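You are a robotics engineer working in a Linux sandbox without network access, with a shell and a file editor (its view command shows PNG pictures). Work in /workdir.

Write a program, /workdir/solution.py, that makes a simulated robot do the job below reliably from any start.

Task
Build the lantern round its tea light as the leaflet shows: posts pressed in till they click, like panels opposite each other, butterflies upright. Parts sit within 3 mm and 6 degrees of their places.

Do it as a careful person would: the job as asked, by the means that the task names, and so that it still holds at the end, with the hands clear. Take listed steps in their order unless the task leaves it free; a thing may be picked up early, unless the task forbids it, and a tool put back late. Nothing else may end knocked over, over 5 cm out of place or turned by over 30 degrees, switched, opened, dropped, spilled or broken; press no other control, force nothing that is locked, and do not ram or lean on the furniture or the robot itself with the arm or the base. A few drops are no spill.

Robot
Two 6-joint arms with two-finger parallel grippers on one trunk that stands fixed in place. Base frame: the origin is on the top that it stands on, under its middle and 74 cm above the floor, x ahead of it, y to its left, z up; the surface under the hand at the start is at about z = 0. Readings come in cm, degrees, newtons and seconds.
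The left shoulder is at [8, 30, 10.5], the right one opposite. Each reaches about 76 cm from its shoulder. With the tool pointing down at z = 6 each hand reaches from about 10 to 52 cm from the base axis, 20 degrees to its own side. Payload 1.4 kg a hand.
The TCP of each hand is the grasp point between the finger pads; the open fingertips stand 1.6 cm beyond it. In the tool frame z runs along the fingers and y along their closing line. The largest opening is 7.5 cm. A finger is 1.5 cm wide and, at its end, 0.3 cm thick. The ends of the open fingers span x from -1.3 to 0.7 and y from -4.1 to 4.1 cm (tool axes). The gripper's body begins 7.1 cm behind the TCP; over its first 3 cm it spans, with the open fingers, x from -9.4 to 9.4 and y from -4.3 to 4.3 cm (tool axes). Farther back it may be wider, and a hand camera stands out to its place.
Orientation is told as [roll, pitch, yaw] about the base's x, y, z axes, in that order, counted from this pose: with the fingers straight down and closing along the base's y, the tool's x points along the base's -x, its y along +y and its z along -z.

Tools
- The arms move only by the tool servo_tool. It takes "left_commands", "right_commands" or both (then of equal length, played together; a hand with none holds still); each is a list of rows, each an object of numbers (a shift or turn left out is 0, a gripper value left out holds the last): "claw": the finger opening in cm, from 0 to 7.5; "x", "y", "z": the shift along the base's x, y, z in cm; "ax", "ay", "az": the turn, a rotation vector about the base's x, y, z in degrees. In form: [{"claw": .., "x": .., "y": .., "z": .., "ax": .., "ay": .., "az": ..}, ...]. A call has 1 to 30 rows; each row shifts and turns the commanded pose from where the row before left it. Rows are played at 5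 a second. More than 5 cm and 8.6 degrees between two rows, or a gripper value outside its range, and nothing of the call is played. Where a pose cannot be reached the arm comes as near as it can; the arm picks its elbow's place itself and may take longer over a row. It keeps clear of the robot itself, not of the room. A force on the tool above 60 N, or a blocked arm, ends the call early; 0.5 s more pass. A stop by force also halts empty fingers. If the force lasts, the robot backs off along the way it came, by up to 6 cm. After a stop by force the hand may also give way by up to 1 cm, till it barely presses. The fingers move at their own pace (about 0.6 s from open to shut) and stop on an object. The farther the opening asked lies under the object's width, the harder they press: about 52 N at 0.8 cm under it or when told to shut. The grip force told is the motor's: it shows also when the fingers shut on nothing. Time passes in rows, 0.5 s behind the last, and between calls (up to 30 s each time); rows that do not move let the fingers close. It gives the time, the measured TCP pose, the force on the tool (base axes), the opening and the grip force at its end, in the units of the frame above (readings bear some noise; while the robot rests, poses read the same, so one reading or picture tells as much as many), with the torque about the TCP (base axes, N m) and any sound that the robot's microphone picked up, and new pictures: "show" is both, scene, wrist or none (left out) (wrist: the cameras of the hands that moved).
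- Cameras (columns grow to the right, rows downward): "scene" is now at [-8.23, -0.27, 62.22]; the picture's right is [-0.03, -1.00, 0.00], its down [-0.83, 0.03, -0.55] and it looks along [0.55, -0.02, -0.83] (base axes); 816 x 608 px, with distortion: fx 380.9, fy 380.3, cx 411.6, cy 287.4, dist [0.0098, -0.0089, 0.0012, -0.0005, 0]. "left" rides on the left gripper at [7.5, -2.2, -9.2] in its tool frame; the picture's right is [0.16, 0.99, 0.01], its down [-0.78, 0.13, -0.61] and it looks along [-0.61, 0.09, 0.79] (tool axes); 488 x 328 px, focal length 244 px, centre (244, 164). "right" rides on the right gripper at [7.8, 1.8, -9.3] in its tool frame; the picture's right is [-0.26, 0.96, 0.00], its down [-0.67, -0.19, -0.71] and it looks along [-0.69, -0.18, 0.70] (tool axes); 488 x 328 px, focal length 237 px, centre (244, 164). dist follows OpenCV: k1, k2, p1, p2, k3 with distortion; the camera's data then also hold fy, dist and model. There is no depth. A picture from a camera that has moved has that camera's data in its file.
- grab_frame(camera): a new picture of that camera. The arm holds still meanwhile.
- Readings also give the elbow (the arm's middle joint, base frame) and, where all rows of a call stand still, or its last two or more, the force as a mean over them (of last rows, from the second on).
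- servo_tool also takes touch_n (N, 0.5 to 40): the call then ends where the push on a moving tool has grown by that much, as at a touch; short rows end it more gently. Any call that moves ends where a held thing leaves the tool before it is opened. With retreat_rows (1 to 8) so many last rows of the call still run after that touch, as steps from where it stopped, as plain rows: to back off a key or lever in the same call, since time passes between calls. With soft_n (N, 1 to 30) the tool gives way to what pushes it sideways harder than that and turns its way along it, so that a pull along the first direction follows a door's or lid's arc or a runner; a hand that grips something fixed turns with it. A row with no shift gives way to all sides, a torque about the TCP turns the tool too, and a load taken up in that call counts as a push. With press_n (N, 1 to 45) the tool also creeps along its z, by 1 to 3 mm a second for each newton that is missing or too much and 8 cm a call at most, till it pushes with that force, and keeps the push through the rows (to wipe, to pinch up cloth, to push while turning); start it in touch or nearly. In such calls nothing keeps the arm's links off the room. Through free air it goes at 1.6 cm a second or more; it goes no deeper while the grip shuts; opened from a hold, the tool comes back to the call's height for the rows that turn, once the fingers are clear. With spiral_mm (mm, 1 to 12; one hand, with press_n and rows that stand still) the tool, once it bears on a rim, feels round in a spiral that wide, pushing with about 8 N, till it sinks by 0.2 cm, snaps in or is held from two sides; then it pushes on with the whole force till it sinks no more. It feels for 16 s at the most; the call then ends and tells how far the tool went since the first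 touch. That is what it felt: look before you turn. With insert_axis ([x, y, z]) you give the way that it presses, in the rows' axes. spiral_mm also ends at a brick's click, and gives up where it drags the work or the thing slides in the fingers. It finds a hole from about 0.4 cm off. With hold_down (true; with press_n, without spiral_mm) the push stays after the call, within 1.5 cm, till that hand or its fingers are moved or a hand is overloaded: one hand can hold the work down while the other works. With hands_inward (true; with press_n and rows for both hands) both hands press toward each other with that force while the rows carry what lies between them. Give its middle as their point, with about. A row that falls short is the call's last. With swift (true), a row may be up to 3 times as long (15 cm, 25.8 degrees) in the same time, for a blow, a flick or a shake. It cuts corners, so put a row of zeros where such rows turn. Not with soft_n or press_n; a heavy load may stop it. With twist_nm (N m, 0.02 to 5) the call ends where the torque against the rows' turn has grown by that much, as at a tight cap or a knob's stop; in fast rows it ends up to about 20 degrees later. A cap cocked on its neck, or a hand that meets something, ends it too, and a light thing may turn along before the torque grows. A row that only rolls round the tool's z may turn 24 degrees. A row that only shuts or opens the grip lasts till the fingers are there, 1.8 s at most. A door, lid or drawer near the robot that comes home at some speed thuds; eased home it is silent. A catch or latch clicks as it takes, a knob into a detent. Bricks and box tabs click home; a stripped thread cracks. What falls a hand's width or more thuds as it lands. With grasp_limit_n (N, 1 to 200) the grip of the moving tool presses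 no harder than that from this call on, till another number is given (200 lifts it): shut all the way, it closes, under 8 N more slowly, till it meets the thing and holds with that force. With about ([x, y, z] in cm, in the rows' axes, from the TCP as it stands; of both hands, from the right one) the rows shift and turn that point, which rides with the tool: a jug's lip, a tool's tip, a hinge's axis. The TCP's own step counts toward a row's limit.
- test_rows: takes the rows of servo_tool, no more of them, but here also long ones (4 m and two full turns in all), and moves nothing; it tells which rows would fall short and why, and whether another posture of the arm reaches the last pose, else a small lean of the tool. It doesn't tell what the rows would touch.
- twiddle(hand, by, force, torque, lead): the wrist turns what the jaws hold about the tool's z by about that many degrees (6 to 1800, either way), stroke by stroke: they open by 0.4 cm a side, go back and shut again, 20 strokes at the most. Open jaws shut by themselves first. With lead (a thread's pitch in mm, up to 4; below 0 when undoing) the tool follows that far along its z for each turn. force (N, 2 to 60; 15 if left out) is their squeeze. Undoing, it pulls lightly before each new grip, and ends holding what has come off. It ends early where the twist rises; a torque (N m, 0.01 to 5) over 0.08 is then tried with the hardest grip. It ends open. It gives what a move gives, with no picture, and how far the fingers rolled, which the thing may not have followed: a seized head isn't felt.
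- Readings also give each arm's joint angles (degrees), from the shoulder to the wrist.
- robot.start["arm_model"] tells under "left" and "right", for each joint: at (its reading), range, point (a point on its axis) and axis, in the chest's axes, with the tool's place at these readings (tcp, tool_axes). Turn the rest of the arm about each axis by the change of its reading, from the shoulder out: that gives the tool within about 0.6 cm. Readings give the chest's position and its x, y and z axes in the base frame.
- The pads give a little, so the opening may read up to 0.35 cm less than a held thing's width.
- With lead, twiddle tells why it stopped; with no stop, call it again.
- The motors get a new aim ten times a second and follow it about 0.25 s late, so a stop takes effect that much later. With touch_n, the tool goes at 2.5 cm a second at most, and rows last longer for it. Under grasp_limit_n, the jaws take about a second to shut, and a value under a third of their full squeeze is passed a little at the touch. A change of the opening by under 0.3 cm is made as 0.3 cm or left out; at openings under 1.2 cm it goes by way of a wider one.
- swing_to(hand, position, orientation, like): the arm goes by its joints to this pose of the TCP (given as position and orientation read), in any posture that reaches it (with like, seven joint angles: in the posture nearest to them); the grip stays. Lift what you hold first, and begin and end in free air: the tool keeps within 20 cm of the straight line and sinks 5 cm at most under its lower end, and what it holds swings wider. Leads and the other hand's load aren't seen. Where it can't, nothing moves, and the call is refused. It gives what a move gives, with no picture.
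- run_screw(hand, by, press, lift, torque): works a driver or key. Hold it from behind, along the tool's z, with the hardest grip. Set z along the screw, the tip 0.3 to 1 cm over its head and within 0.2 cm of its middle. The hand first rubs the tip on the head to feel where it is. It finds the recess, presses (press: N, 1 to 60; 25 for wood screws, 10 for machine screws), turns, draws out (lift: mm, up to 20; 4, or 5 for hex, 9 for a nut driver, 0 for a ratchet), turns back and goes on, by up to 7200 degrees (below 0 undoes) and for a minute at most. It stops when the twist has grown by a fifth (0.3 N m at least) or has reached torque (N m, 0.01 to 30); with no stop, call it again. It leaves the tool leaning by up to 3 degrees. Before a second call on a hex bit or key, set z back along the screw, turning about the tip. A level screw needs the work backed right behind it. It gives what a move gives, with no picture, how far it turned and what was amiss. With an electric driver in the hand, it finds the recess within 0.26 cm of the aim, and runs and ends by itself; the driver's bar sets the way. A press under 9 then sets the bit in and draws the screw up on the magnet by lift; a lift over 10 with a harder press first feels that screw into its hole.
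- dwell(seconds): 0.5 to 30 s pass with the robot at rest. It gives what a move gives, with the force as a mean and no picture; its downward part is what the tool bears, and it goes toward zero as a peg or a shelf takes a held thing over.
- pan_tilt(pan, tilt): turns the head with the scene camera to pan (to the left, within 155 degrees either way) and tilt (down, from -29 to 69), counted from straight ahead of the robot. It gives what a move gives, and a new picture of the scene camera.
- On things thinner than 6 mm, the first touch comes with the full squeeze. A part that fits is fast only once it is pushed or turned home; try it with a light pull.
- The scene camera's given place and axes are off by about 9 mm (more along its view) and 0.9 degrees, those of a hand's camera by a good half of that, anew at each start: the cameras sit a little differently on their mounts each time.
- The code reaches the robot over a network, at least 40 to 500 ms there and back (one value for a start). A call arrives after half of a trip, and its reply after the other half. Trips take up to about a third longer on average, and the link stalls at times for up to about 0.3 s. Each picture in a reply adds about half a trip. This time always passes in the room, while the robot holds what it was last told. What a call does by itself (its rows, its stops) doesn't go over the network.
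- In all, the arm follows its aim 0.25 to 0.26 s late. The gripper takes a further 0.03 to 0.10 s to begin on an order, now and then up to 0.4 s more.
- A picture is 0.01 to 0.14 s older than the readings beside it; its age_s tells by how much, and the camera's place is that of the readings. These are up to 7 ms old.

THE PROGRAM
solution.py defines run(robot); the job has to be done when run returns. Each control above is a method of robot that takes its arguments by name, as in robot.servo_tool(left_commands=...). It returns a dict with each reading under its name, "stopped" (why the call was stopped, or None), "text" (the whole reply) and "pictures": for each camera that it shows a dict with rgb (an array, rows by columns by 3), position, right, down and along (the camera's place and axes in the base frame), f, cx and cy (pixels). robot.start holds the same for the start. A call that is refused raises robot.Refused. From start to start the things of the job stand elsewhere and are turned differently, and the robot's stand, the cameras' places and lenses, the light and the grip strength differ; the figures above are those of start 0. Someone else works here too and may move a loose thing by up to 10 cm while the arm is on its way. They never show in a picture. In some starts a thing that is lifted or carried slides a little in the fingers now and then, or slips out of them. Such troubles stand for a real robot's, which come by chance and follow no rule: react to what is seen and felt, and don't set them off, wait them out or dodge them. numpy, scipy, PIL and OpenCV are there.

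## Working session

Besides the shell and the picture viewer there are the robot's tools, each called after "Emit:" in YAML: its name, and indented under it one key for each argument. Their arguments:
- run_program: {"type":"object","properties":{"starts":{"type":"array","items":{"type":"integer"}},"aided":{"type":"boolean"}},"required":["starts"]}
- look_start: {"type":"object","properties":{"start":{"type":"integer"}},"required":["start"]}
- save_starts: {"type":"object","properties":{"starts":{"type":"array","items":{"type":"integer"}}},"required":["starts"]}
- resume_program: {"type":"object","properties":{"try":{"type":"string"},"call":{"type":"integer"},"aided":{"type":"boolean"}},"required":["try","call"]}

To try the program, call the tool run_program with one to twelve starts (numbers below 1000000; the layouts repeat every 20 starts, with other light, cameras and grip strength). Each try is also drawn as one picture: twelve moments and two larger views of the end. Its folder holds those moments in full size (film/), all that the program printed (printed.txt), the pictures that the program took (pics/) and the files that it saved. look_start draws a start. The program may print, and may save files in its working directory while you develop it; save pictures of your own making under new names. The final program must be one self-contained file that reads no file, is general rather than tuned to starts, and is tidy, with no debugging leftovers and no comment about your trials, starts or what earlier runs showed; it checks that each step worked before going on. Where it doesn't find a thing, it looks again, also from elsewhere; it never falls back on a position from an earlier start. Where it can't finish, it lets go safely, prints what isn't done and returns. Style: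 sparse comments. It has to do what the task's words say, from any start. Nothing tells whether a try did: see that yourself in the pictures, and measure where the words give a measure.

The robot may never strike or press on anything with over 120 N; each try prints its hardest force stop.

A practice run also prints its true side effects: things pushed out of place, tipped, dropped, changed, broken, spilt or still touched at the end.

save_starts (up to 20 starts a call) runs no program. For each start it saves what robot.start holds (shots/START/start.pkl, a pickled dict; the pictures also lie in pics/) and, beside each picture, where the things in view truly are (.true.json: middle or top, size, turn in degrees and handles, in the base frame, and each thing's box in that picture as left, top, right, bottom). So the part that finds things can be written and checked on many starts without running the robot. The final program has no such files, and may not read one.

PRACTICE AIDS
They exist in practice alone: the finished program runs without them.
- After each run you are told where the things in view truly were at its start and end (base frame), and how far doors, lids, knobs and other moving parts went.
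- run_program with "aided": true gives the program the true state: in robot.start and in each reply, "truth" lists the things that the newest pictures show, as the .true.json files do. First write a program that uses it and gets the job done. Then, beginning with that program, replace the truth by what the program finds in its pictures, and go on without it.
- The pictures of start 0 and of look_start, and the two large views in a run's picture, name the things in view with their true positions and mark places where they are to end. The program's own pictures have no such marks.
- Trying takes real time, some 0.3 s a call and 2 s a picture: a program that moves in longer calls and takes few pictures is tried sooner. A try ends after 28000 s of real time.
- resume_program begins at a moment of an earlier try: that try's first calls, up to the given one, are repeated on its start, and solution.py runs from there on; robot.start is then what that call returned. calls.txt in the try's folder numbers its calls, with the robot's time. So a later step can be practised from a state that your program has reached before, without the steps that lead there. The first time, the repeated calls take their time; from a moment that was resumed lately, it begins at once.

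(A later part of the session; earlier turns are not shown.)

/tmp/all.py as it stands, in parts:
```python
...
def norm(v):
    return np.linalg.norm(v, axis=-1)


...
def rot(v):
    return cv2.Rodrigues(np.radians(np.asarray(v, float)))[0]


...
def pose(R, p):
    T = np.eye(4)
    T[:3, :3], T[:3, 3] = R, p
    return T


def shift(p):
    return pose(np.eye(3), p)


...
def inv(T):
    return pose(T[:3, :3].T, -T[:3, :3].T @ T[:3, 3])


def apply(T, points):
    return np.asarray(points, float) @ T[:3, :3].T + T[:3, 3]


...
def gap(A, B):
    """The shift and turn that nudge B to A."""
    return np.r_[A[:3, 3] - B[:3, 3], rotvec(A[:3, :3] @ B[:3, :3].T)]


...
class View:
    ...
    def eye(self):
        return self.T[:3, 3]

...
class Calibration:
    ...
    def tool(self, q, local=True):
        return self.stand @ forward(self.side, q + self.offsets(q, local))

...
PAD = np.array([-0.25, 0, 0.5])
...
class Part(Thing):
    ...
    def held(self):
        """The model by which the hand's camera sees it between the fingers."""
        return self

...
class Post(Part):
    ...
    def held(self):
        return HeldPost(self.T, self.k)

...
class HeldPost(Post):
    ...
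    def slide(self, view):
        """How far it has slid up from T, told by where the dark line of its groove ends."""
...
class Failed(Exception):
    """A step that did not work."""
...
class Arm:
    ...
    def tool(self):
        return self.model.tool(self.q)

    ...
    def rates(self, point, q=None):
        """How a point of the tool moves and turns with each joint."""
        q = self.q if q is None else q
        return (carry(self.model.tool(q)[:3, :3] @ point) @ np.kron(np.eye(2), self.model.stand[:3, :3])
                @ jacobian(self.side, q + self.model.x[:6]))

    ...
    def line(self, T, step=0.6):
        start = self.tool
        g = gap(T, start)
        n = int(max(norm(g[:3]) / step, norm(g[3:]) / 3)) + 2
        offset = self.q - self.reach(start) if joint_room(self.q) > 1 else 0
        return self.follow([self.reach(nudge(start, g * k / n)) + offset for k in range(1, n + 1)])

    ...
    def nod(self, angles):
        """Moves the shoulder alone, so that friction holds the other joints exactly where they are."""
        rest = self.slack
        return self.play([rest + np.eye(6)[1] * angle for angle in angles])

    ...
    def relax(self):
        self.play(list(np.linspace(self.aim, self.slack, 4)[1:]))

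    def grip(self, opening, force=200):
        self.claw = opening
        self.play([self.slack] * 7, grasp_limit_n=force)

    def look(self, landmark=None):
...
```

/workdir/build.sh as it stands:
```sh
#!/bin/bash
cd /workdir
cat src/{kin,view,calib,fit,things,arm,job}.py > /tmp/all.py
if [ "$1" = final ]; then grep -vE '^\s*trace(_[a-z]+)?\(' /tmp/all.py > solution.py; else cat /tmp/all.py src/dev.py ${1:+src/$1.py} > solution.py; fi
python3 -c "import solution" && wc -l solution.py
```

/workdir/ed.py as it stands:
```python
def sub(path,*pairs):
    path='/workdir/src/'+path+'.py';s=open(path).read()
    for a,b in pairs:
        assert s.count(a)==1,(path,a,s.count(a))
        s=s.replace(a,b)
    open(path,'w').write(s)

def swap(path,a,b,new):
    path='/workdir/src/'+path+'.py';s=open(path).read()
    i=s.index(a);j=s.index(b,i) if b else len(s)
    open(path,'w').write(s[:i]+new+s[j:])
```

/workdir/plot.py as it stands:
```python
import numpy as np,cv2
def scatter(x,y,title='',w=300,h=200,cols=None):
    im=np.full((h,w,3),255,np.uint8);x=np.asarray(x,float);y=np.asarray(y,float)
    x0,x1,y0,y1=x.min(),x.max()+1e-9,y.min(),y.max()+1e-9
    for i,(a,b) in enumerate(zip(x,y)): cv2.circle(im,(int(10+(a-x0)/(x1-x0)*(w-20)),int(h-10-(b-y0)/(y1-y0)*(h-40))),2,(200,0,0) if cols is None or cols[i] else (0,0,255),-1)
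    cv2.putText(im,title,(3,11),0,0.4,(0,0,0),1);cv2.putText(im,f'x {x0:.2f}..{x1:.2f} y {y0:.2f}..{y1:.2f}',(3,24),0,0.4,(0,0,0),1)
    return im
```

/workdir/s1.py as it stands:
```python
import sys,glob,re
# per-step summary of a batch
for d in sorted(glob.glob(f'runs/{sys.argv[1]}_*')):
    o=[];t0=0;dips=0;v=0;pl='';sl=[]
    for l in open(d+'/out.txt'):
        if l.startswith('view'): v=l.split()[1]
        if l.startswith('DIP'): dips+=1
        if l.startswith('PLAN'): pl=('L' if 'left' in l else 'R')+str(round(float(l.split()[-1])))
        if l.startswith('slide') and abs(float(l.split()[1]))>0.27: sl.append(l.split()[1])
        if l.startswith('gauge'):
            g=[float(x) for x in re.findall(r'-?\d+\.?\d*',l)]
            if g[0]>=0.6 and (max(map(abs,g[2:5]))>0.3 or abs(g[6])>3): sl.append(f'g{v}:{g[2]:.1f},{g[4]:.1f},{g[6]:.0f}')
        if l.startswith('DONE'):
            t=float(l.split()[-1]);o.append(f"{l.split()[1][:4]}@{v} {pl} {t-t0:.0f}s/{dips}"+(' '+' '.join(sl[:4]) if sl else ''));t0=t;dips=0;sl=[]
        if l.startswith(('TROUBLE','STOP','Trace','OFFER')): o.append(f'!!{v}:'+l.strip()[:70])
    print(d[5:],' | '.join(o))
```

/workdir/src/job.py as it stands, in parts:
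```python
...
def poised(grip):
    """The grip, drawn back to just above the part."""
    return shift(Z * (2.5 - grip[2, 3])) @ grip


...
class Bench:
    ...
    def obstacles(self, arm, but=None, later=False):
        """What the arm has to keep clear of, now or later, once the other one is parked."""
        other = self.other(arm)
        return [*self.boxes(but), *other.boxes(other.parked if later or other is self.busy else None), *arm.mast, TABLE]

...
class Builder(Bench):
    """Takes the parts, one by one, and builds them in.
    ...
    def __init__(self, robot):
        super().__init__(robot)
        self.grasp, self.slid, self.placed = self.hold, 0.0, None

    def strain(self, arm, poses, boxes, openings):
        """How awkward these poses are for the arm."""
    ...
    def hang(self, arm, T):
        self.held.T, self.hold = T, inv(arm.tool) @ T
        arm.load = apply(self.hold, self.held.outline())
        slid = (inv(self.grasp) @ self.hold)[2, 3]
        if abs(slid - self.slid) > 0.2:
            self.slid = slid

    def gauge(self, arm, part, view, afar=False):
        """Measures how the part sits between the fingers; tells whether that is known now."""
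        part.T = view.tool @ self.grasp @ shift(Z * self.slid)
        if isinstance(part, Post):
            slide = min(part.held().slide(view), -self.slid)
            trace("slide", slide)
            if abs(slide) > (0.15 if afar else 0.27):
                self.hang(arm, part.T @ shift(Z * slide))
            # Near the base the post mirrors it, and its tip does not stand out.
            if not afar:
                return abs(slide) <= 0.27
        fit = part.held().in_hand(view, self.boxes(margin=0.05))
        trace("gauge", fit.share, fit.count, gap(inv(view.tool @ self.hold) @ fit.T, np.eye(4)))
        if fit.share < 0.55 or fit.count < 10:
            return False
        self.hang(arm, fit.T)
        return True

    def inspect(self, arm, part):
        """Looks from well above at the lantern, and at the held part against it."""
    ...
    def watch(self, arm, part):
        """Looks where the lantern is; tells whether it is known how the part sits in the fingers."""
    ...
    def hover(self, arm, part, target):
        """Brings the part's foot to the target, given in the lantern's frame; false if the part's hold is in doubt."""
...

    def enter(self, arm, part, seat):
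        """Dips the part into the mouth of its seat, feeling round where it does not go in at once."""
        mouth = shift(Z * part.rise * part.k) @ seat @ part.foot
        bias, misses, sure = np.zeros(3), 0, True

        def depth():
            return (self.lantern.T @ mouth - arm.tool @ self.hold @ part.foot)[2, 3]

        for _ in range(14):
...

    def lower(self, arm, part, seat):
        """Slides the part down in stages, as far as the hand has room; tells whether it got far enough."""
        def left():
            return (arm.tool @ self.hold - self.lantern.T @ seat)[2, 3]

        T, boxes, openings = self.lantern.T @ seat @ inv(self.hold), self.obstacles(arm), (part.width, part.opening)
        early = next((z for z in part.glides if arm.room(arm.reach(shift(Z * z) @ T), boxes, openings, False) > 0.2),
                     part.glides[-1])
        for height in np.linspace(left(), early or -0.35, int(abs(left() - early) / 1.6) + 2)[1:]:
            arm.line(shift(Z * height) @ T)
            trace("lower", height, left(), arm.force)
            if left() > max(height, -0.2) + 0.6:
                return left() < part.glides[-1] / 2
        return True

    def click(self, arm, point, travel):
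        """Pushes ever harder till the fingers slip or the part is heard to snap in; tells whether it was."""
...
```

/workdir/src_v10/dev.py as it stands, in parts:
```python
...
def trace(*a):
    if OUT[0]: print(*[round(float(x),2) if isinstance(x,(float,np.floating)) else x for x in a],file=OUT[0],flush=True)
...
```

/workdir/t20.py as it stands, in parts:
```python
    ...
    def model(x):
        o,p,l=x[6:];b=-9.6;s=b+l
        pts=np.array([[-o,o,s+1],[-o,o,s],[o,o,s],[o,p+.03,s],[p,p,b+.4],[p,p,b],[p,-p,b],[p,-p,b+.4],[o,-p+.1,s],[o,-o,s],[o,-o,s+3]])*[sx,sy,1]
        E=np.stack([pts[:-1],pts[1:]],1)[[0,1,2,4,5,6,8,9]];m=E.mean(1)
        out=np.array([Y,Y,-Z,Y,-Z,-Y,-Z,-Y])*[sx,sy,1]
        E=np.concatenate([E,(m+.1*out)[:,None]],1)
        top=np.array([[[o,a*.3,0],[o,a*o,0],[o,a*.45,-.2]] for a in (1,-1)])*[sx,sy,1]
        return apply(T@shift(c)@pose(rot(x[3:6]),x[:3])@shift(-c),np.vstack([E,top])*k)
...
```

View /workdir/v/a.png

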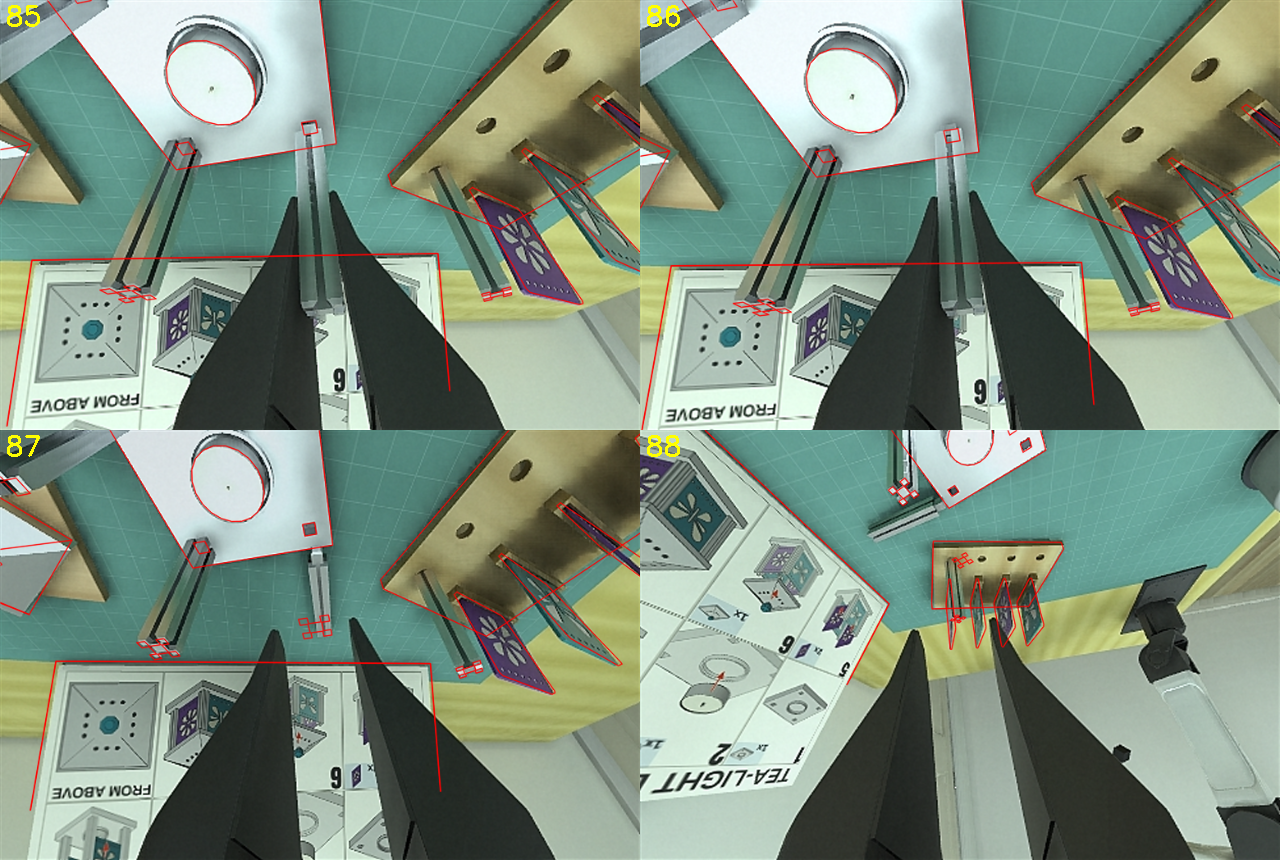

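```bash
cd /workdir && for r in 028 029 030 031 032 033; do for d in runs/${r}_*; do [ -f $d/out.txt ] && echo $d; done; done | wc -l; for r in 023 028 029 030 033; do python3 s1.py $r 2>/dev/null | grep -E '!!| g[0-9]+:| -[0-9]\.[0-9]' | sed -E 's/[a-z]+@[0-9]+ [LR]-?[0-9]+ [0-9]+s\/[12] \| //g' | cut -c1-420; done; for d in runs/03[124]_*; do echo -n "$(basename $d | cut -c10-):$(tail -1 $d/calls.txt | cut -d' ' -f2) "; done; cat lib.py
```

```text
29
023_start75 teal@72 L16 264s/2 g62:0.1,-0.9,-1 | purp@91 L22 63s/1 g87:-0.0,-0.4,0 | purp@103 R16 113s/1 g96:0.0,-0.6,-0 | roof@115 R10 75s/1
023_start81 !!102:TROUBLE the fingers did not close on the roof | roof@111 R10 112s/1
023_start82 post@60 L15 54s/1 -1.55 | teal@69 L16 76s/1 g64:0.1,-0.7,-0 | roof@109 R18 66s/1
023_start83 teal@80 R22 99s/1 g75:0.1,0.4,-0 | roof@108 R10 65s/1
023_start85 tea@20 R-16 94s/1 g15:0.1,-0.3,-6 g16:-0.1,0.4,7 | post@33 R15 98s/3 | post@71 R15 144s/1 -0.42 0.39 -0.41 g56:-0.1,-0.0,-3 | roof@119 R10 50s/1
028_start86 teal@73 L16 89s/1 g66:0.1,-1.2,-0 | roof@104 R10 51s/1
028_start87 !!77:TROUBLE a pose is out of the right arm's reach | !!78:TROUBLE a pose is out of the right arm's reach | !!79:TROUBLE a pose is out of the right arm's reach | !!85:TROUBLE a pose is out of the right arm's reach | teal@92 R22 190s/1 g77:0.1,-0.4,-0 | roof@120 R10 61s/1
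028_start88 !!65:STOP stopped in row 23 (right hand): the held thing left the tool; the | !!65:TROUBLE the right arm was stopped on its way | !!77:TROUBLE the fallen post lies where it cannot be picked up | !!81:TROUBLE the fallen post lies where it cannot be picked up | !!85:TROUBLE the fallen post lies where it cannot be picked up | !!89:TROUBLE the fallen post lies where it cannot be picked up | !!93:TROUBLE the f
028_start89 !!19:TROUBLE the tea light is not in its place | !!22:TROUBLE the fingers did not close on the tea light | !!36:TROUBLE the tea light is not in its place | !!51:TROUBLE the tea light is not in its place | !!85:TROUBLE the tea light is no longer where it was | !!112:TROUBLE the tea light is not to be found | tea@132 R3 767s/4 | roof@226 R10 80s/1
028_start90 !!32:TROUBLE the tea light is not to be found | !!53:TROUBLE the tea light is not to be found | !!76:TROUBLE the tea light is not to be found | !!97:TROUBLE the tea light is not to be found | !!118:TROUBLE the tea light is not to be found | !!141:TROUBLE the tea light is not to be found | !!164:TROUBLE the tea light is not to be found | !!185:TROUBLE the tea light is not to be found | !!206:TROUBLE the te
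028_start95 purp@95 L22 70s/1 g91:0.1,-0.7,-0 | roof@104 R10 69s/1
029_start90 teal@100 L16 453s/10 g64:0.3,-0.7,-1 | purp@121 L16 180s/1 g113:-0.0,-0.3,0 | roof@139 R18 69s/1
029_start96 !!69:TROUBLE a pose is out of the right arm's reach | roof@107 R10 62s/1
030_start100 post@65 L15 69s/1 -0.45 | roof@117 R10 68s/1
030_start101 purp@92 R22 86s/2 g83:0.1,-0.7,-1 | roof@118 R10 63s/1
030_start102 purp@84 R29 90s/1 g80:0.1,-0.6,-0 | roof@105 R18 73s/1
030_start104 !!10:TROUBLE the tea light is no longer where it was | roof@108 R18 55s/1
030_start105 tea@17 R-7 84s/1 g15:-0.3,-1.9,11 | post@41 R15 83s/1 -1.91 1.91 | roof@113 R10 49s/1
030_start107 !!36:TROUBLE the post is not to be seen in the fingers | post@50 R15 107s/1 -0.44 g31:-0.3,-0.0,-6 0.44 -1.67 | roof@115 R10 48s/1
030_start108 teal@71 R16 136s/1 g66:0.1,-0.3,-0 | purp@87 R22 88s/1 g83:0.1,-0.4,-0 | roof@109 R10 83s/1
030_start110 post@46 L15 64s/1 -2.06 | !!96:STOP stopped in row 7 (right hand): the held thing left the tool; the  | !!96:TROUBLE the roof did not come up | roof@108 R18 82s/1
030_start97 teal@87 L29 162s/4 g73:0.1,-0.7,-0 | roof@120 R10 74s/1
111:782.9 112:699.6 113:970.8 114:846.2 115:714.6 116:760.2 117:833.2 120:820.3 121:818.2 122:787.2 123:1081.2 124:1077.7 111:1024.9 125:1009.5 126:834.1 127:1010.8 128:904.3 129:1599.6 130:1280.4 131:972.1 132:860.5 133:928.6 134:793.0 135:1115.8 127:862.4 129:942.3 136:1164.5 137:863.6 140:902.7 141:1015.0 142:755.0 143:1713.4 145:927.7 147:2058.4 148:778.4 149:1018.4 exec(''.join(open(f'/workdir/src/{n}.py').read() for n in ('kin','view','calib','fit','things','arm','job','dev')))
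import pickle,time,json,glob,os,sys
from plot import scatter
np.set_printoptions(linewidth=200,suppress=True,precision=2)
def mk(o):
    v=View(o['pic']);v.T=o['T']
    if 'mount' in o: v.tool=o['T']@inv(o['mount'])
    return v
def crop(v,c,hw,hh,k,segs=(),pts=(),gain=1.0,cols=None):
    M=np.array([[k,0,(hw-c[0])*k],[0,k,(hh-c[1])*k]],float)
    im=cv2.warpAffine(np.clip(v.rgb[...,::-1]*gain,0,255).astype(np.uint8),M,(int(2*hw*k),int(2*hh*k)),flags=cv2.INTER_CUBIC)
    f=lambda uv:tuple(np.clip((M@np.r_[uv,1])*16,-1e6,1e6).astype(int).tolist())
    for s in segs:
        a,b=v.project(np.array(s));cv2.line(im,f(a),f(b),(0,0,255),1,cv2.LINE_AA,4)
    for p in pts: cv2.circle(im,f(p),16,(0,255,255),-1,cv2.LINE_AA,4)
    return im
def scene(s):
    st=pickle.load(open(f'/workdir/shots/{s}/start.pkl','rb'));v=View(st['pictures']['scene']);g=Grid(v);M=upright([0,0,0],g.heading());v.T=M@g.locate(inv(M)@v.T)[0]
    return v,json.load(open(f'/workdir/shots/{s}/pics/000_scene.true.json'))['things']
SHOTS=sorted(int(d) for d in os.listdir('/workdir/shots') if os.path.exists(f'/workdir/shots/{d}/start.pkl'))
```

```bash
cd /workdir && grep -l plan_offer t*.py a*.py e*.py; for f in $(grep -l plan_offer t*.py | tail -2); do echo "== $f"; cat $f; done; cat src/drop2.py; echo; for d in runs/0{23,28,29,30}_*; do grep -A12 "SEATED post" $d/out.txt | grep -c "^push 6"; done | tr '\n' ' '
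```

```text
t41.py
t58.py
== t41.py
from t26 import *
def one(a):
    s,n=a;rng=np.random.default_rng(s*100+n);b,k=setup(s);parts=b.rack.parts;kind=n%2
    b.things.remove(b.tea_light);b.tea_light.T=b.lantern.T@shift(Z*2.91*k);b.lantern.parts.append(b.tea_light)
    seats=sorted([shift((c*SOCKET+Z*POST_TOP)*k) for c in CORNERS],key=lambda T:-norm((b.lantern.T@T)[:2,3]-[0,20]))
    posts=[p for p in parts if p.name=='post'];rng.shuffle(posts);m=4 if kind else rng.integers(4)
    for p,T in list(zip(posts,seats))[:m]: parts.remove(p);p.T=b.lantern.T@T;b.lantern.parts.append(p)
    if kind: part=parts[rng.integers(4)];seat=upright([0,0,0],90*rng.integers(4))@shift(np.array([0,SOCKET,9.66])*k)
    else: part,seat=posts[m],seats[m]
    parts.remove(part);L=part.fallen()
    for _ in range(999):
        u=rng.random();c=(part.T*u+b.lantern.T*(1-u))[:2,3]+rng.normal(0,6,2);L.T=upright([*c,L.height*k],rng.uniform(0,360))
        if clearance(apply(L.T,L.outline()),b.boxes()+b.arms[0].mast).min()>0.5: break
    b.things.append(L);b.busy=b.arms[0];t=time.time();o=f"{s} {part.name[:4]} {c.round()} {heading(L.T):.0f}: "
    try: g,_,grip,st=b.plan_offer(L,seat);o+=f"{g.hand[0]}{int(grip[1,1])} {np.degrees(np.arcsin(grip[0,2])):.0f} {st is None}"
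    except Failed:
        o+='FAIL '+' '.join(f"{a.hand[0]}:pick{int(min(b.strain(a,[L.T@tu@g],b.obstacles(a,L)[:-1],[L.opening]) for tu in L.alike for e,g in L.grips())<99)},put{int(any(b.facing(a,part,g,seat)[0]<99 for e,g in part.grips()))}" for a in b.arms)
    return o+f" {time.time()-t:.0f}s"
if __name__=='__main__':
    R=Pool(2).map(one,[(s,n) for s in SHOTS if s<20 for n in range(int(sys.argv[1]))],1)
    print('\n'.join(r for r in R if 'FAIL' in r or len(sys.argv)>2));print(sum("FAIL" in r for r in R),sum("True" in r for r in R),len(R))
== t58.py
from t26 import *
b,k=setup(8);o=pickle.load(open('runs/028_start88/log.pkl','rb'))[77]
b.things=[b.lantern,b.rack,b.roof];b.rack.parts=[p for p in b.rack.parts if p.name!='post']
for c,n,T,kk,w in o['things']:
    if c=='Post' and w=='base': b.lantern.parts.append(Post(T,kk))
    if c=='LyingPost': L=Post(T,kk).fallen();L.T=T;b.things.append(L)
print(L.T);level=L.T[2,3]-L.height+0.3;b.busy=b.arms[1]
for a in b.arms:
  for yaw in (0,180):
    r=[]
    for lean in (-40,-30,-20,-10,0,10,20,30,40):
        T=L.T@upright([-1.5,0,0.3-L.height],yaw)@pinch([0,0,0],lean,TIP);q=a.model.joints(T)
        r.append('--' if q is None else f"{joint_room(q):.0f}/{a.room(q,above(b.obstacles(a,L),level),[2.8],False):.1f}/{a.room(q,[],[2.8],False):.1f}")
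    print(a.hand,yaw,*r)
r=b.plan_offer(L,shift((CORNERS[3]*SOCKET+Z*POST_TOP)*k));print(r[0].hand,r[2][:3,3],r[3])


_insp=Builder.inspect;SEEN={};RNG=[]
WHICH={'tea light':1,'post':2,'teal panel':1,'purple panel':1,'roof':1}
def _inspect(self,arm,part):
    if not RNG: RNG.append(np.random.default_rng(int(abs(self.robot.start['left_position'][0])*1000)))
    L=SEEN.setdefault(part.name,[])
    if part not in L:
        L.append(part)
        if len(L)==WHICH.get(part.name) and (part.name!='tea light' or RNG[0].random()<0.4):
            way=arm.route(arm.reach(self.vantage(arm,apply(self.lantern.T,Z*2.9),part.afar)),self.obstacles(arm))
            n=int(RNG[0].integers(1,len(way)+1));arm.follow(way[:n])
            arm.claw=part.width+1.2;arm.follow((way+way[::-1])[n:n+4]);arm.grip(0)
            trace('DROPPED',part.name,(arm.tool@self.hold@part.foot)[:3,3]);raise Failed('test drop')
    return _insp(self,arm,part)
Builder.inspect=_inspect

0 0 0 0 0 0 0 0 0 0 0 0 0 0 0 0 0 0 0 0 0 0 0 0 0 0 0 0 0 0 0 0 0 0 0 0 0 0 0 0 
```

```bash
cd /workdir && cat src/kin.py src/fit.py; sed -n 1,110p src/view.py
```

```text
"""Builds the tea-light lantern: tea light, four posts, two teal panels, two purple panels, roof.

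The cutting mat's grid tells where each camera truly is, and edge models of the parts are fitted to the pictures.
Lengths are in cm and angles in degrees; poses are 4 x 4 matrices, with z = 0 on the mat.
"""

import re
from functools import lru_cache
from itertools import islice, product

import cv2
import numpy as np
from scipy.spatial.transform import Rotation

# ---------------------------------------------------------------- geometry

X, Y, Z = np.eye(3)
DOWN = np.diag([-1.0, 1.0, -1.0])
SIDE = {"left": 1, "right": -1}
LOW = np.array([-148.0, -88, 23, -88, 2, -118])
HIGH = np.array([173.0, 118, 175, 88, 178, 118])
LINKS = np.array([[2, 0, 0], [0, 0, 26.4], [-6, 0, 24.5], [0, 0, 7.4], [0, 0, 0], [4.4, 0, 16.63]])


def first(option):
    return option[0]


def norm(v):
    return np.linalg.norm(v, axis=-1)


def unit(v):
    v = np.asarray(v, float)
    return v / np.maximum(norm(v), 1e-12)[..., None]


def wrap(a, period=360.0):
    return (a + period / 2) % period - period / 2


def rot(v):
    return cv2.Rodrigues(np.radians(np.asarray(v, float)))[0]


def rotvec(R):
    return Rotation.from_matrix(R).as_rotvec(degrees=True)


def pose(R, p):
    T = np.eye(4)
    T[:3, :3], T[:3, 3] = R, p
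    return T


def shift(p):
    return pose(np.eye(3), p)


def upright(p, yaw):
    return pose(rot(Z * yaw), p)


def turned(yaw):
    return upright(0, yaw)


def inv(T):
    return pose(T[:3, :3].T, -T[:3, :3].T @ T[:3, 3])


def apply(T, points):
    return np.asarray(points, float) @ T[:3, :3].T + T[:3, 3]


def nudge(T, d):
    return pose(rot(d[3:6]) @ T[:3, :3], T[:3, 3] + d[:3])


def gap(A, B):
    """The shift and turn that nudge B to A."""
    return np.r_[A[:3, 3] - B[:3, 3], rotvec(A[:3, :3] @ B[:3, :3].T)]


def heading(T):
    return np.degrees(np.arctan2(T[1, 0], T[0, 0]))


def tool_pose(p, yaw, lean):
    return pose(rot(Z * yaw) @ rot(-Y * lean) @ DOWN, p)


def block(middle, half):
    return np.array(list(product((-1, 1), repeat=3))) * half + middle


def box_points(half, step):
    axes = [np.linspace(-h, h, int(np.ceil(2 * h / step)) + 1) for h in half]
    return np.stack(np.meshgrid(*axes), -1).reshape(-1, 3)


def clearance(points, boxes):
    """How far each point is from the nearest box; a box is a pose with half sizes."""
    least = np.full(len(points), 99.0)
    for T, half in boxes:
        d = np.abs(apply(inv(T), points)) - half
        least = np.minimum(least, norm(np.maximum(d, 0)) + np.minimum(d.max(1), 0))
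    return least


def chain(side, q):
    """Joint places, joint axes and the tool's pose."""
    axes = (-side * Z, Y, Y, Y, -side * X, -side * Z)
    R, p = np.eye(3), np.array([6.0, 30.0 * side, 10.5])
    places, turns = [], []
    for axis, angle, link in zip(axes, q - np.array([0, 0, 0, 0, 90, 0]), LINKS):
        places.append(p)
        turns.append(R @ axis)
        R = R @ rot(axis * angle)
        p = p + R @ link
    return np.array(places), np.array(turns), pose(R, p)


def forward(side, q):
    return chain(side, q)[2]


def jacobian(side, q):
    places, turns, T = chain(side, q)
    return np.vstack([np.radians(np.cross(turns, T[:3, 3] - places)).T, turns.T])


def inverse(side, T):
    """Joint angles with the elbow up, or None beyond the arm's length."""
    w = apply(T, -LINKS[5]) - [6.0, 30.0 * side, 10.5]
    swing = np.degrees(np.arctan2(w[1], w[0]))
    R = rot(-Z * swing) @ T[:3, :3]
    pitch = np.degrees(np.arctan2(R[0, 2], R[2, 2])) % 360
    R = rot(-Y * pitch) @ R
    tilt = np.degrees(np.arctan2(-R[1, 2], R[2, 2]))
    roll = np.degrees(np.arctan2(-R[0, 1], R[0, 0]))
    out = np.hypot(w[0], w[1]) - 2 - 7.4 * np.sin(np.radians(pitch))
    up = w[2] - 7.4 * np.cos(np.radians(pitch))
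    upper, fore = norm(LINKS[1]), norm(LINKS[2])
    c = (out ** 2 + up ** 2 - upper ** 2 - fore ** 2) / (2 * upper * fore)
    if abs(c) > 0.985:
        return None
    bend = np.arccos(c)
    shoulder = np.degrees(np.arctan2(out, up) - np.arctan2(fore * np.sin(bend), upper + fore * c))
    elbow = np.degrees(bend + np.arctan2(6, 24.5))
    return np.array([-side * swing, shoulder, elbow, pitch - shoulder - elbow, 90 - side * tilt, -side * roll])


def joint_room(q):
    """The degrees left to the nearest limit; those that stretch the elbow gain little reach, and count half."""
    return -99.0 if q is None else float(np.minimum((q - LOW) * [1, 1, 0.5, 1, 1, 1], HIGH - q).min())


# ---------------------------------------------------------------- fitting edge models

CORNERS = np.array([[1.0, 1, 0], [-1, 1, 0], [-1, -1, 0], [1, -1, 0]])


def outline(points, sign=1):
    """Edges round a face, each as: one end, the other end, a point on its brighter side."""
    a = np.asarray(points, float)
    b = np.roll(a, -1, 0)
    return np.stack([a, b, (a + b) / 2 + sign * 0.1 * unit(a.mean(0) - (a + b) / 2)], 1)


def circle(radius, z, count=16):
    a = np.arange(count) * 2 * np.pi / count
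    return np.stack([radius * np.cos(a), radius * np.sin(a), np.full(count, z)], 1)


def silhouette(eye, corners):
    """The edges that bound a convex body as the eye sees it, each with the body's middle as third point."""
    middle = corners.mean(0)
    rays = (corners - eye) @ np.linalg.svd([middle - eye])[2].T
    ring = corners[cv2.convexHull(np.float32(rays[:, 1:] / rays[:, :1]), returnPoints=False).ravel()]
    return np.stack([ring, np.roll(ring, -1, 0), np.broadcast_to(middle, ring.shape)], 1)


def behind(eye, points, boxes):
    """Which points a box hides from the eye."""
    hidden = np.zeros(len(points), bool)
    for T, half in boxes:
        e, p = apply(inv(T), eye), apply(inv(T), points)
        d = np.where(np.abs(p - e) < 1e-9, 1e-9, p - e)
        a, b = (-np.asarray(half) - e) / d, (np.asarray(half) - e) / d
        enter, leave = np.minimum(a, b).max(1), np.maximum(a, b).min(1)
        hidden |= (enter < leave) & (enter < 0.998) & (leave > 0)
    return hidden


class Sight:
    """The edges of a model (a function of its parameters) as one view should show them."""

    CONTRAST = 6.0

    def __init__(self, view, edges, image, boxes=None):
        self.view, self.edges, self.image, self.boxes = view, edges, image, boxes

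    def points(self, x):
        edges = self.edges(x)[self.edge]
        return edges[:, 0] + self.along[:, None] * (edges[:, 1] - edges[:, 0])

    def lay(self, x):
        view = self.view
        ends = view.project(self.edges(x))
        counts = np.clip(np.round(norm(ends[:, 1] - ends[:, 0]) / 2.0 - 0.5), 1, 40).astype(int)
        self.edge = np.repeat(np.arange(len(ends)), counts)
        self.along = np.concatenate([(np.arange(n) + 1) / (n + 1) for n in counts])
        normal = unit(ends[:, 1] - ends[:, 0])[:, ::-1] * [1, -1]
        normal *= np.where(((ends[:, 2] - ends[:, 0]) * normal).sum(1) < 0, -1, 1)[:, None]
        points = self.points(x)
        uv = view.project(points)
        keep = view.shows(points)
        if self.boxes:
            keep &= ~behind(view.eye, points, self.boxes(x))
        self.edge, self.along, self.uv = self.edge[keep], self.along[keep], uv[keep]
        self.normal = normal[self.edge]

    def slopes(self, uv, normal):
        d = sample(self.image, uv + 0.7 * normal) - sample(self.image, uv - 0.7 * normal)
        return d if self.image.ndim == 2 else norm(d)

    def support(self, x):
        s = self.slopes(self.view.project(self.points(x)), self.normal)
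        return s / (np.abs(s) + 2 * self.CONTRAST)

    def match(self, x, reach):
        self.lay(x)
        steps = np.arange(-np.ceil(2 * reach) - 1, np.ceil(2 * reach) + 2) / 2
        normal = self.normal[:, None]
        s = self.slopes(self.uv[:, None] + steps[:, None] * normal, normal)
        before, here, after = s[:, :-2], s[:, 1:-1], s[:, 2:]
        peaks = (here >= before) & (here > after) & (here > self.CONTRAST)
        score = peaks * np.sqrt(np.abs(here)) * np.exp(-0.5 * (steps[1:-1] / reach) ** 2)
        at = np.arange(len(s)), np.argmax(score, 1)
        fine = 0.25 * (after - before)[at] / np.maximum((2 * here - before - after)[at], 1e-6)
        self.found = self.uv + (steps[1:-1][at[1]] + np.clip(fine, -0.5, 0.5))[:, None] * self.normal
        self.weight = peaks[at] * np.abs(here[at]) / (np.abs(here[at]) + self.CONTRAST)

    def misses(self, x):
        return ((self.view.project(self.points(x)) - self.found) * self.normal).sum(1)


class Fit:
    """Draws a model's edges onto those in the pictures; x is held to its start by the given spread."""

    def __init__(self, sights, start, spread, reaches):
        x = start = np.array(start, float)
        n = len(x)
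        hold = np.r_[spread, [0.4] * len(sights)] ** -2.0
        bleed = np.zeros(len(sights))
        for reach in reaches:
            rows, misses = [], []
            for k, s in enumerate(sights):
                s.match(x, reach)
                r = s.misses(x)
                J = np.zeros((len(r), len(hold)))
                for i in range(n):
                    J[:, i] = (s.misses(x + 1e-3 * np.eye(n)[i]) - r) / 1e-3
                J[:, n + k] = s.image.ndim == 2
                rows.append(J)
                misses.append(r)
            J, r0 = np.vstack(rows), np.concatenate(misses)
            weight = np.concatenate([s.weight for s in sights])
            step = np.r_[np.zeros(n), bleed]
            for width in (0.8, 0.6, 0.45, 0.35):
                r = r0 + J @ step
                w = 3 * weight / (1 + (r / (width * reach)) ** 2) ** 2
                H = (J.T * w) @ J + np.diag(hold)
                step -= np.linalg.solve(H, (J.T * w) @ r + hold * (step + np.r_[x - start, 0 * bleed]))
            x, bleed = x + step[:n], step[n:]
        good = (weight > 0) & (np.abs(r0 + J @ step) < 0.8)
        self.x, self.cover = x, np.linalg.inv(H)[:n, :n]
        self.count, self.share = int(good.sum()), good.sum() / (len(good) + 3)


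def best_fit(fits):
    return max(fits, key=lambda fit: fit.share)


# ---------------------------------------------------------------- pictures

PITCH = 2.0


def blur(image, sigma):
    return cv2.GaussianBlur(image, (0, 0), sigma)


def grow(mask, pixels):
    kernel = cv2.getStructuringElement(cv2.MORPH_ELLIPSE, (2 * abs(pixels) + 1,) * 2)
    return (cv2.dilate if pixels > 0 else cv2.erode)(mask.astype(np.uint8), kernel) > 0


def sample(image, uv):
    flat = np.nan_to_num(uv.reshape(-1, 2)).astype(np.float32)
    n = len(flat)
    flat = np.vstack([flat, np.zeros((-n % 256 + 256, 2), np.float32)]).reshape(-1, 256, 2)
    out = cv2.remap(image, flat, None, cv2.INTER_LINEAR, borderMode=cv2.BORDER_REPLICATE)
    return out.reshape((-1,) + image.shape[2:])[:n].reshape(uv.shape[:-1] + image.shape[2:])


class View:
    """A picture with its camera's pose T (axes: right, down, along)."""

    def __init__(self, picture):
        self.rgb = np.ascontiguousarray(picture["rgb"])
        self.h, self.w = self.rgb.shape[:2]
        self.f = picture["f"]
        self.K = np.array([[self.f, 0, picture["cx"] - 0.5],
                           [0, picture.get("fy", self.f), picture["cy"] - 0.5], [0, 0, 1]])
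        self.dist = np.array(picture.get("dist", np.zeros(5)), float)
        u, _, vt = np.linalg.svd(np.array([picture[k] for k in ("right", "down", "along")]).T)
        self.told = pose(u @ vt, picture["position"])
        self.T = self.tool = self.told
        self.located = True
        self.log = np.log(self.rgb.astype(np.float32) + 10)
        soft = blur(self.log, 0.8)
        self.colour = blur(self.rgb.astype(np.float32), 0.6)
        self.pale = self.colour @ np.float32([0.55, 0, 0.45])
        self.blue = self.colour @ np.float32([0, 0, 1])
        self.wood = self.colour @ np.float32([1, -0.3, -0.7])
        self.teal = self.colour @ np.float32([-1.3, 0.5, 0.5])
        self.purple = self.colour @ np.float32([0.35, -1.15, 0.65])
        self.dyed = np.maximum(self.teal, self.purple)
        self.hidden = np.zeros((self.h, self.w), np.float32)
        self.light = soft.mean(2)
        self.tint = np.dstack([soft[..., 1] - soft[..., 0], soft[..., 1] - soft[..., 2]])
        self.grey = -100 * norm(self.tint)

    @property
    def eye(self):
        return self.T[:3, 3]

    def project(self, points):
        c = (points - self.eye) @ self.T[:3, :3]
        xy = c[..., :2] / np.maximum(c[..., 2:], 0.1)
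        if self.dist.any():
            k1, k2, p1, p2, k3 = self.dist
            x, y = np.clip(xy[..., 0], -2, 2), np.clip(xy[..., 1], -2, 2)
            r = np.minimum(x * x + y * y, 3)
            xy = xy * (1 + r * (k1 + r * (k2 + r * k3)))[..., None] + np.stack(
                [2 * p1 * x * y + p2 * (r + 2 * x * x), p1 * (r + 2 * y * y) + 2 * p2 * x * y], -1)
        return xy * self.K[[0, 1], [0, 1]] + self.K[:2, 2]

    def bearings(self, uv):
        uv = np.asarray(uv, float)
        xy = cv2.undistortPoints(uv.reshape(-1, 1, 2), self.K, self.dist).reshape(uv.shape)
        return unit(np.concatenate([xy, np.ones_like(xy[..., :1])], -1))

    def on_mat(self, uv):
        d = self.bearings(uv) @ self.T[:3, :3].T
        return self.eye - d * self.eye[2] / np.minimum(d[..., 2:], -1e-3)

    def inside(self, uv, margin=2):
        return ((uv >= margin) & (uv <= np.array([self.w, self.h]) - 1 - margin)).all(-1)

    def cover(self, boxes):
        """Blanks out what the boxes hide."""
        for T, half in boxes:
            corners = np.clip(self.project(apply(T, block(0, half))), -9999, 9999)
            cv2.fillConvexPoly(self.hidden, cv2.convexHull(corners.round().astype(np.int32)), 1)

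    def shows(self, points):
        uv = self.project(points)
        clear = (sample(self.hidden, uv) < 0.5) | (apply(inv(self.tool), points)[..., 0] > 0.6)
        return clear & self.inside(uv, 3) & ((points - self.eye) @ self.T[:3, 2] > 1)


def mat_mask(view):
    """The pixels that have the commonest greenish tint of the bench."""
    tint = blur(view.tint, 1.2)
    v, u = np.mgrid[0:view.h:4, 0:view.w:4]
    near = norm(view.on_mat(np.dstack([u, v])) - [25, 0, 0]) < 32
    green = near & (tint[v, u, 0] > 0.08) & (tint[v, u, 0] < 0.95) & (view.light[v, u] > np.log(62))
    if green.sum() < 100:
        return np.zeros((view.h, view.w), bool)
    counts, ea, eb = np.histogram2d(*tint[v, u][green].T, bins=100, range=[[-1.5, 1.5]] * 2)
    i, j = np.unravel_index(np.argmax(blur(counts, 1.0)), counts.shape)
    commonest = np.array([ea[i], eb[j]]) + 0.015
    return norm(tint - commonest) < 0.09 + 0.1 * commonest[0]


def thin_lines(view, mask):
    """Points on the thin bright lines within the mask, and the lines' directions there."""
    image = blur(view.log.mean(2), 0.9)
    gx, gy, xx, yy, xy = (cv2.Sobel(image, cv2.CV_32F, *order) / scale for order, scale in
                          (((1, 0), 8), ((0, 1), 8), ((2, 0), 4), ((0, 2), 4), ((1, 1), 4)))
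    sine, cosine = -2 * blur(xy, 1.5), blur(yy - xx, 1.5)
    angle = 0.5 * np.arctan2(sine, cosine)
```

```bash
cd /workdir && cat ed.py; cat > /tmp/e.py <<'E'
import sys;sys.path.insert(0,'/workdir')
from ed import *
s=open('/workdir/src/job.py').read()
a=s.index('    def enter(self');b=s.index('    def lower(self')
s=s[:a]+'''    def dip(self, arm, part, depth, enough):
        """Nods the part down till its depth is enough or it bears on something."""
        rate = -arm.rates((self.hold @ part.foot)[:3, 3])[2, 1]
        depths = [-np.inf, -np.inf]
        for extra in (1.3, 1.8, 1.8, 1.8, 1.8):
            if depth() > enough or (len(depths) > 3 and depth() < depths[-1] + 0.15):
                return
            depths.append(depth())
            angle = max(part.dip - depth(), 0.1) / rate + extra
            arm.nod([*np.linspace(1.2, angle, 4), angle, angle])

    def enter(self, arm, part, seat):
        """Brings the part through the mouth of its seat, feeling round where it does not go in at once.

        Touch tells what the picture cannot: how far along the line of sight a post's peg is.
        So a post that has moved in the fingers first sounds the base beside its socket.
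        """
        mouth, post = shift(Z * part.rise * part.k) @ seat @ part.foot, isinstance(part, Post)
        beside = mouth @ shift(-0.7 * Y * np.sign(mouth[:3, 1] @ mouth[:3, 3]))
        felt = np.eye(4) if part.lying else self.grasp
        bias, floor, misses, sure = np.zeros(3), 0.0, 0, True

        def depth():
            return (self.lantern.T @ mouth - arm.tool @ self.hold @ part.foot)[2, 3] - floor

        for _ in range(14):
            if not sure:
                self.inspect(arm, part)
            sounding = post and norm(((self.hold - felt) @ part.foot)[:3, 3]) > 0.2
            rate = arm.rates((self.hold @ part.foot)[:3, 3])[:3, 1]
            feel = rot(Z * 137.5 * misses)[0] * 0.05 * np.sqrt(max(0, misses - 1))
            off = 0.6 * rate / rate[2] if sounding else 0.25 * rate / rate[2] + bias + feel
            sure = self.hover(arm, part, shift(off @ self.lantern.T[:3, :3]) @ (beside if sounding else mouth))
            trace("HOVER", sure, sounding, 10 * gap(inv(self.lantern.T @ mouth) @ arm.tool @ self.hold @ part.foot, np.eye(4)))
            if sure:
                self.dip(arm, part, depth, 1.5 if sounding else part.bite + 0.05)
                sure = self.watch(arm, part)
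                trace("SOUND" if sounding else "DIP", part.name, misses, 10 * gap(inv(self.lantern.T @ mouth) @ arm.tool @ self.hold @ part.foot, np.eye(4)), arm.force)
                if sounding and sure:
                    floor, felt, misses = floor + depth() - 0.05, self.hold, 0
                elif not sounding and depth() > part.bite:
                    if self.press(arm, part, shift(-Z * floor) @ seat) if post else self.lower(arm, part, seat):
                        return
                    felt, sure = np.eye(4), sure and not post
                if post and abs(depth()) < 0.4:
                    ray = (arm.tool @ (self.hold @ part.foot - arm.model.mount))[:3, 3]
                    bias = -(floor + depth()) * ray / ray[2]
                misses += 1
                sure = sure and misses % 3 > 0
            arm.relax()
            arm.line(shift(Z * max(0.3, depth() + 0.6)) @ arm.tool)
        raise Failed(f"the {part.name} does not go in")

    def press(self, arm, part, seat):
        """Presses a post in; tells whether it clicked, or else is seen to be so deep that it stands by itself."""
        part.clicked = self.click(arm, (self.hold @ part.foot)[:3, 3], (arm.tool @ self.hold - seat)[2, 3])
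        if not part.clicked:
            view = arm.look()
            part.T = view.tool @ self.hold
            self.hang(arm, part.T @ shift(Z * part.held().slide(view)))
            trace("UNCLICKED", self.slid, (part.T - seat)[2, 3])
        return part.clicked or (part.T - seat)[2, 3] < 0.35

'''+s[b:]
open('/workdir/src/job.py','w').write(s)
sub('job',('''        if isinstance(part, Post):
            part.clicked = self.click(arm, (self.hold @ part.foot)[:3, 3], (arm.tool @ self.hold)[2, 3] - seat[2, 3])
        self.placed''','''        self.placed'''),
('slide = min(part.held().slide(view), -self.slid)','slide = min(part.held().slide(view), max(-self.slid, 0))'))
E
python3 /tmp/e.py
cat > src/off1.py <<'E'


# practice fixture: the posts are taken off their planned grip, unknown to the program
_appr=Builder.approach;_take=Builder.take;RNG=[];LIE=[None]
def _approach(self,arm,part,grip):
    if not RNG: RNG.append(np.random.default_rng(int(abs(self.robot.start['left_position'][0])*1000)))
    LIE[0]=None
    if isinstance(part,Post) and part.origin is None:
        r=RNG[0]
        for _ in range(20):
            pad=apply(grip,PAD);up=r.choice([r.uniform(0,1),r.uniform(1,2.5),-pad[2]+r.uniform(-0.3,0.5)])
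            g=shift([r.uniform(-0.45,0.45),0,up])@shift(pad)@pose(rot(Y*r.uniform(-5,5)),0)@shift(-pad)@grip
            if self.strain(arm,[part.T@g,part.T@poised(g),shift(Z*4.2)@part.T@g],self.obstacles(arm,part),[part.opening])<np.inf: break
        else: g=grip
        ok=_appr(self,arm,part,g)
        if ok:
            trace('LIE',gap(grip@inv(g)@part.foot,part.foot));LIE[0]=part.T;part.T=arm.tool@inv(grip)
        return ok
    return _appr(self,arm,part,grip)
def _tk(self,arm,part,grip):
    try: _take(self,arm,part,grip)
    finally:
        if LIE[0] is not None: part.origin=LIE[0]
Builder.approach=_approach;Builder.take=_tk
_steps=Builder.steps
Builder.steps=lambda self: islice(_steps(self),5)
E
./build.sh off1; cat t26.py
```

```text
def sub(path,*pairs):
    path='/workdir/src/'+path+'.py';s=open(path).read()
    for a,b in pairs:
        assert s.count(a)==1,(path,a,s.count(a))
        s=s.replace(a,b)
    open(path,'w').write(s)

def swap(path,a,b,new):
    path='/workdir/src/'+path+'.py';s=open(path).read()
    i=s.index(a);j=s.index(b,i) if b else len(s)
    open(path,'w').write(s[:i]+new+s[j:])
2327 solution.py
from lib import *
from multiprocessing import Pool
cv2.setNumThreads(1)
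class Fake:
    def __init__(s,st): s.start=st
    def grab_frame(s,camera): return s.start
def setup(s):
    st=pickle.load(open(f'shots/{s}/start.pkl','rb'));b=Builder(Fake(st));T=json.load(open(f'shots/{s}/pics/000_scene.true.json'))['things']
    z0=T[0]['foot_top_z'][0];k=T[0]['size'][0]/10;b.lantern=Lantern(upright([*T[0]['centre'][:2],0],T[0]['yaw']),k);parts=[]
    for a in b.arms: a.model.x[14]=-z0;a.q=inverse(a.side,tool_pose([26, 44 * a.side, 17], 30 * a.side, 12))
    for t in T:
        if 'yaw' not in t: continue
        P=upright([*t['centre'][:2],t['foot_top_z'][1]-z0],t['yaw']);n=t['name']
        if n.endswith('post'): parts.append(Post(P,k))
        if n.endswith('panel'): parts.append(Panel(P,k,n.split()[0]))
        if n.endswith('light'): b.tea_light=TeaLight(P,k)
        if n=='lantern roof': b.roof=Roof(P,k)
        if n.endswith('rack'): b.rack=Rack(P@shift(-Z*2.2*k),k)
        if n.endswith('leaflet'): leaf=Leaflet(upright([*t['centre'][:2],0],t['yaw']+90)@shift([-t['size'][1]/2,0,0]))
    b.rack.parts=parts;b.things=[b.lantern,b.rack,b.tea_light,b.roof,leaf]
    return b,k
def f(p): return '---' if len(p)==1 else f"{p[1].hand[0]}{p[0]:.1f}/{np.degrees(np.arcsin(p[3][0,2])):.0f}"
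def g(b,q,p): return f(p)+('' if len(p)==1 else f"/{-apply(p[3],PAD)[2]:.0f}")
def one(s):
    b,k=setup(s);parts=b.rack.parts;tea,roof=b.tea_light,b.roof;o=f'{s:2d}';t0=time.time()
    def put(part,p,seat):
        for g in (b.things,b.rack.parts):
            if part in g: g.remove(part)
        part.T=b.lantern.T@seat;b.lantern.parts.append(part);b.busy=p[1]
    b.busy=b.arms[1];p=b.plan(tea,shift(Z*2.91*k));o+=' tea '+f(p)+''.join('-' if b.vantage(a,tea.T[:3,3],23) is None else '+' for a in b.arms)
    if len(p)>1: put(tea,p,shift(Z*2.91*k))
    seats=sorted([shift((c*SOCKET+Z*POST_TOP)*k) for c in CORNERS],key=lambda T:-norm((b.lantern.T@T)[:2,3]-[6,30]));o+=' posts';b.busy=b.arms[0]
    for seat in seats:
        p,part=min(((b.plan(q,seat),q) for q in parts if q.name=='post'),key=lambda x:x[0][0]);o+=f(p)[0];put(part,p,seat)
    pan=sorted(parts,key=lambda p:p.T[0,3]);b.busy=b.arms[0]
    for yaw in (0,180,90,270): o+=' |'+' '.join(g(b,q,b.plan(q,upright([0,0,0],yaw)@shift(np.array([0,SOCKET,9.66])*k))) for q in (pan[0],pan[3]))
    b.busy=b.arms[1]
    return o+' roof '+f(b.plan(roof,shift(Z*14.75*k)))
if __name__=='__main__':
    for o in Pool(2).imap(one,[int(a) for a in sys.argv[1:]] or [s for s in SHOTS if s<20]): print(o)
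```

```bash
cd /workdir && cat > /tmp/e.py <<'E'
import sys;sys.path.insert(0,'/workdir')
from ed import *
swap('job','        depths = [-np.inf, -np.inf]','    def enter(self','''        for extra in (1.3, 1.8, 1.8, 1.8, 1.8):
            before = depth()
            angle = max(part.dip - before, 0.1) / rate + extra
            arm.nod([*np.linspace(1.2, angle, 4), angle, angle])
            if depth() > enough or (extra > 1.3 and depth() < before + 0.15):
                return

''')
E
python3 /tmp/e.py; ./build.sh off1
```

```text
2326 solution.py
```

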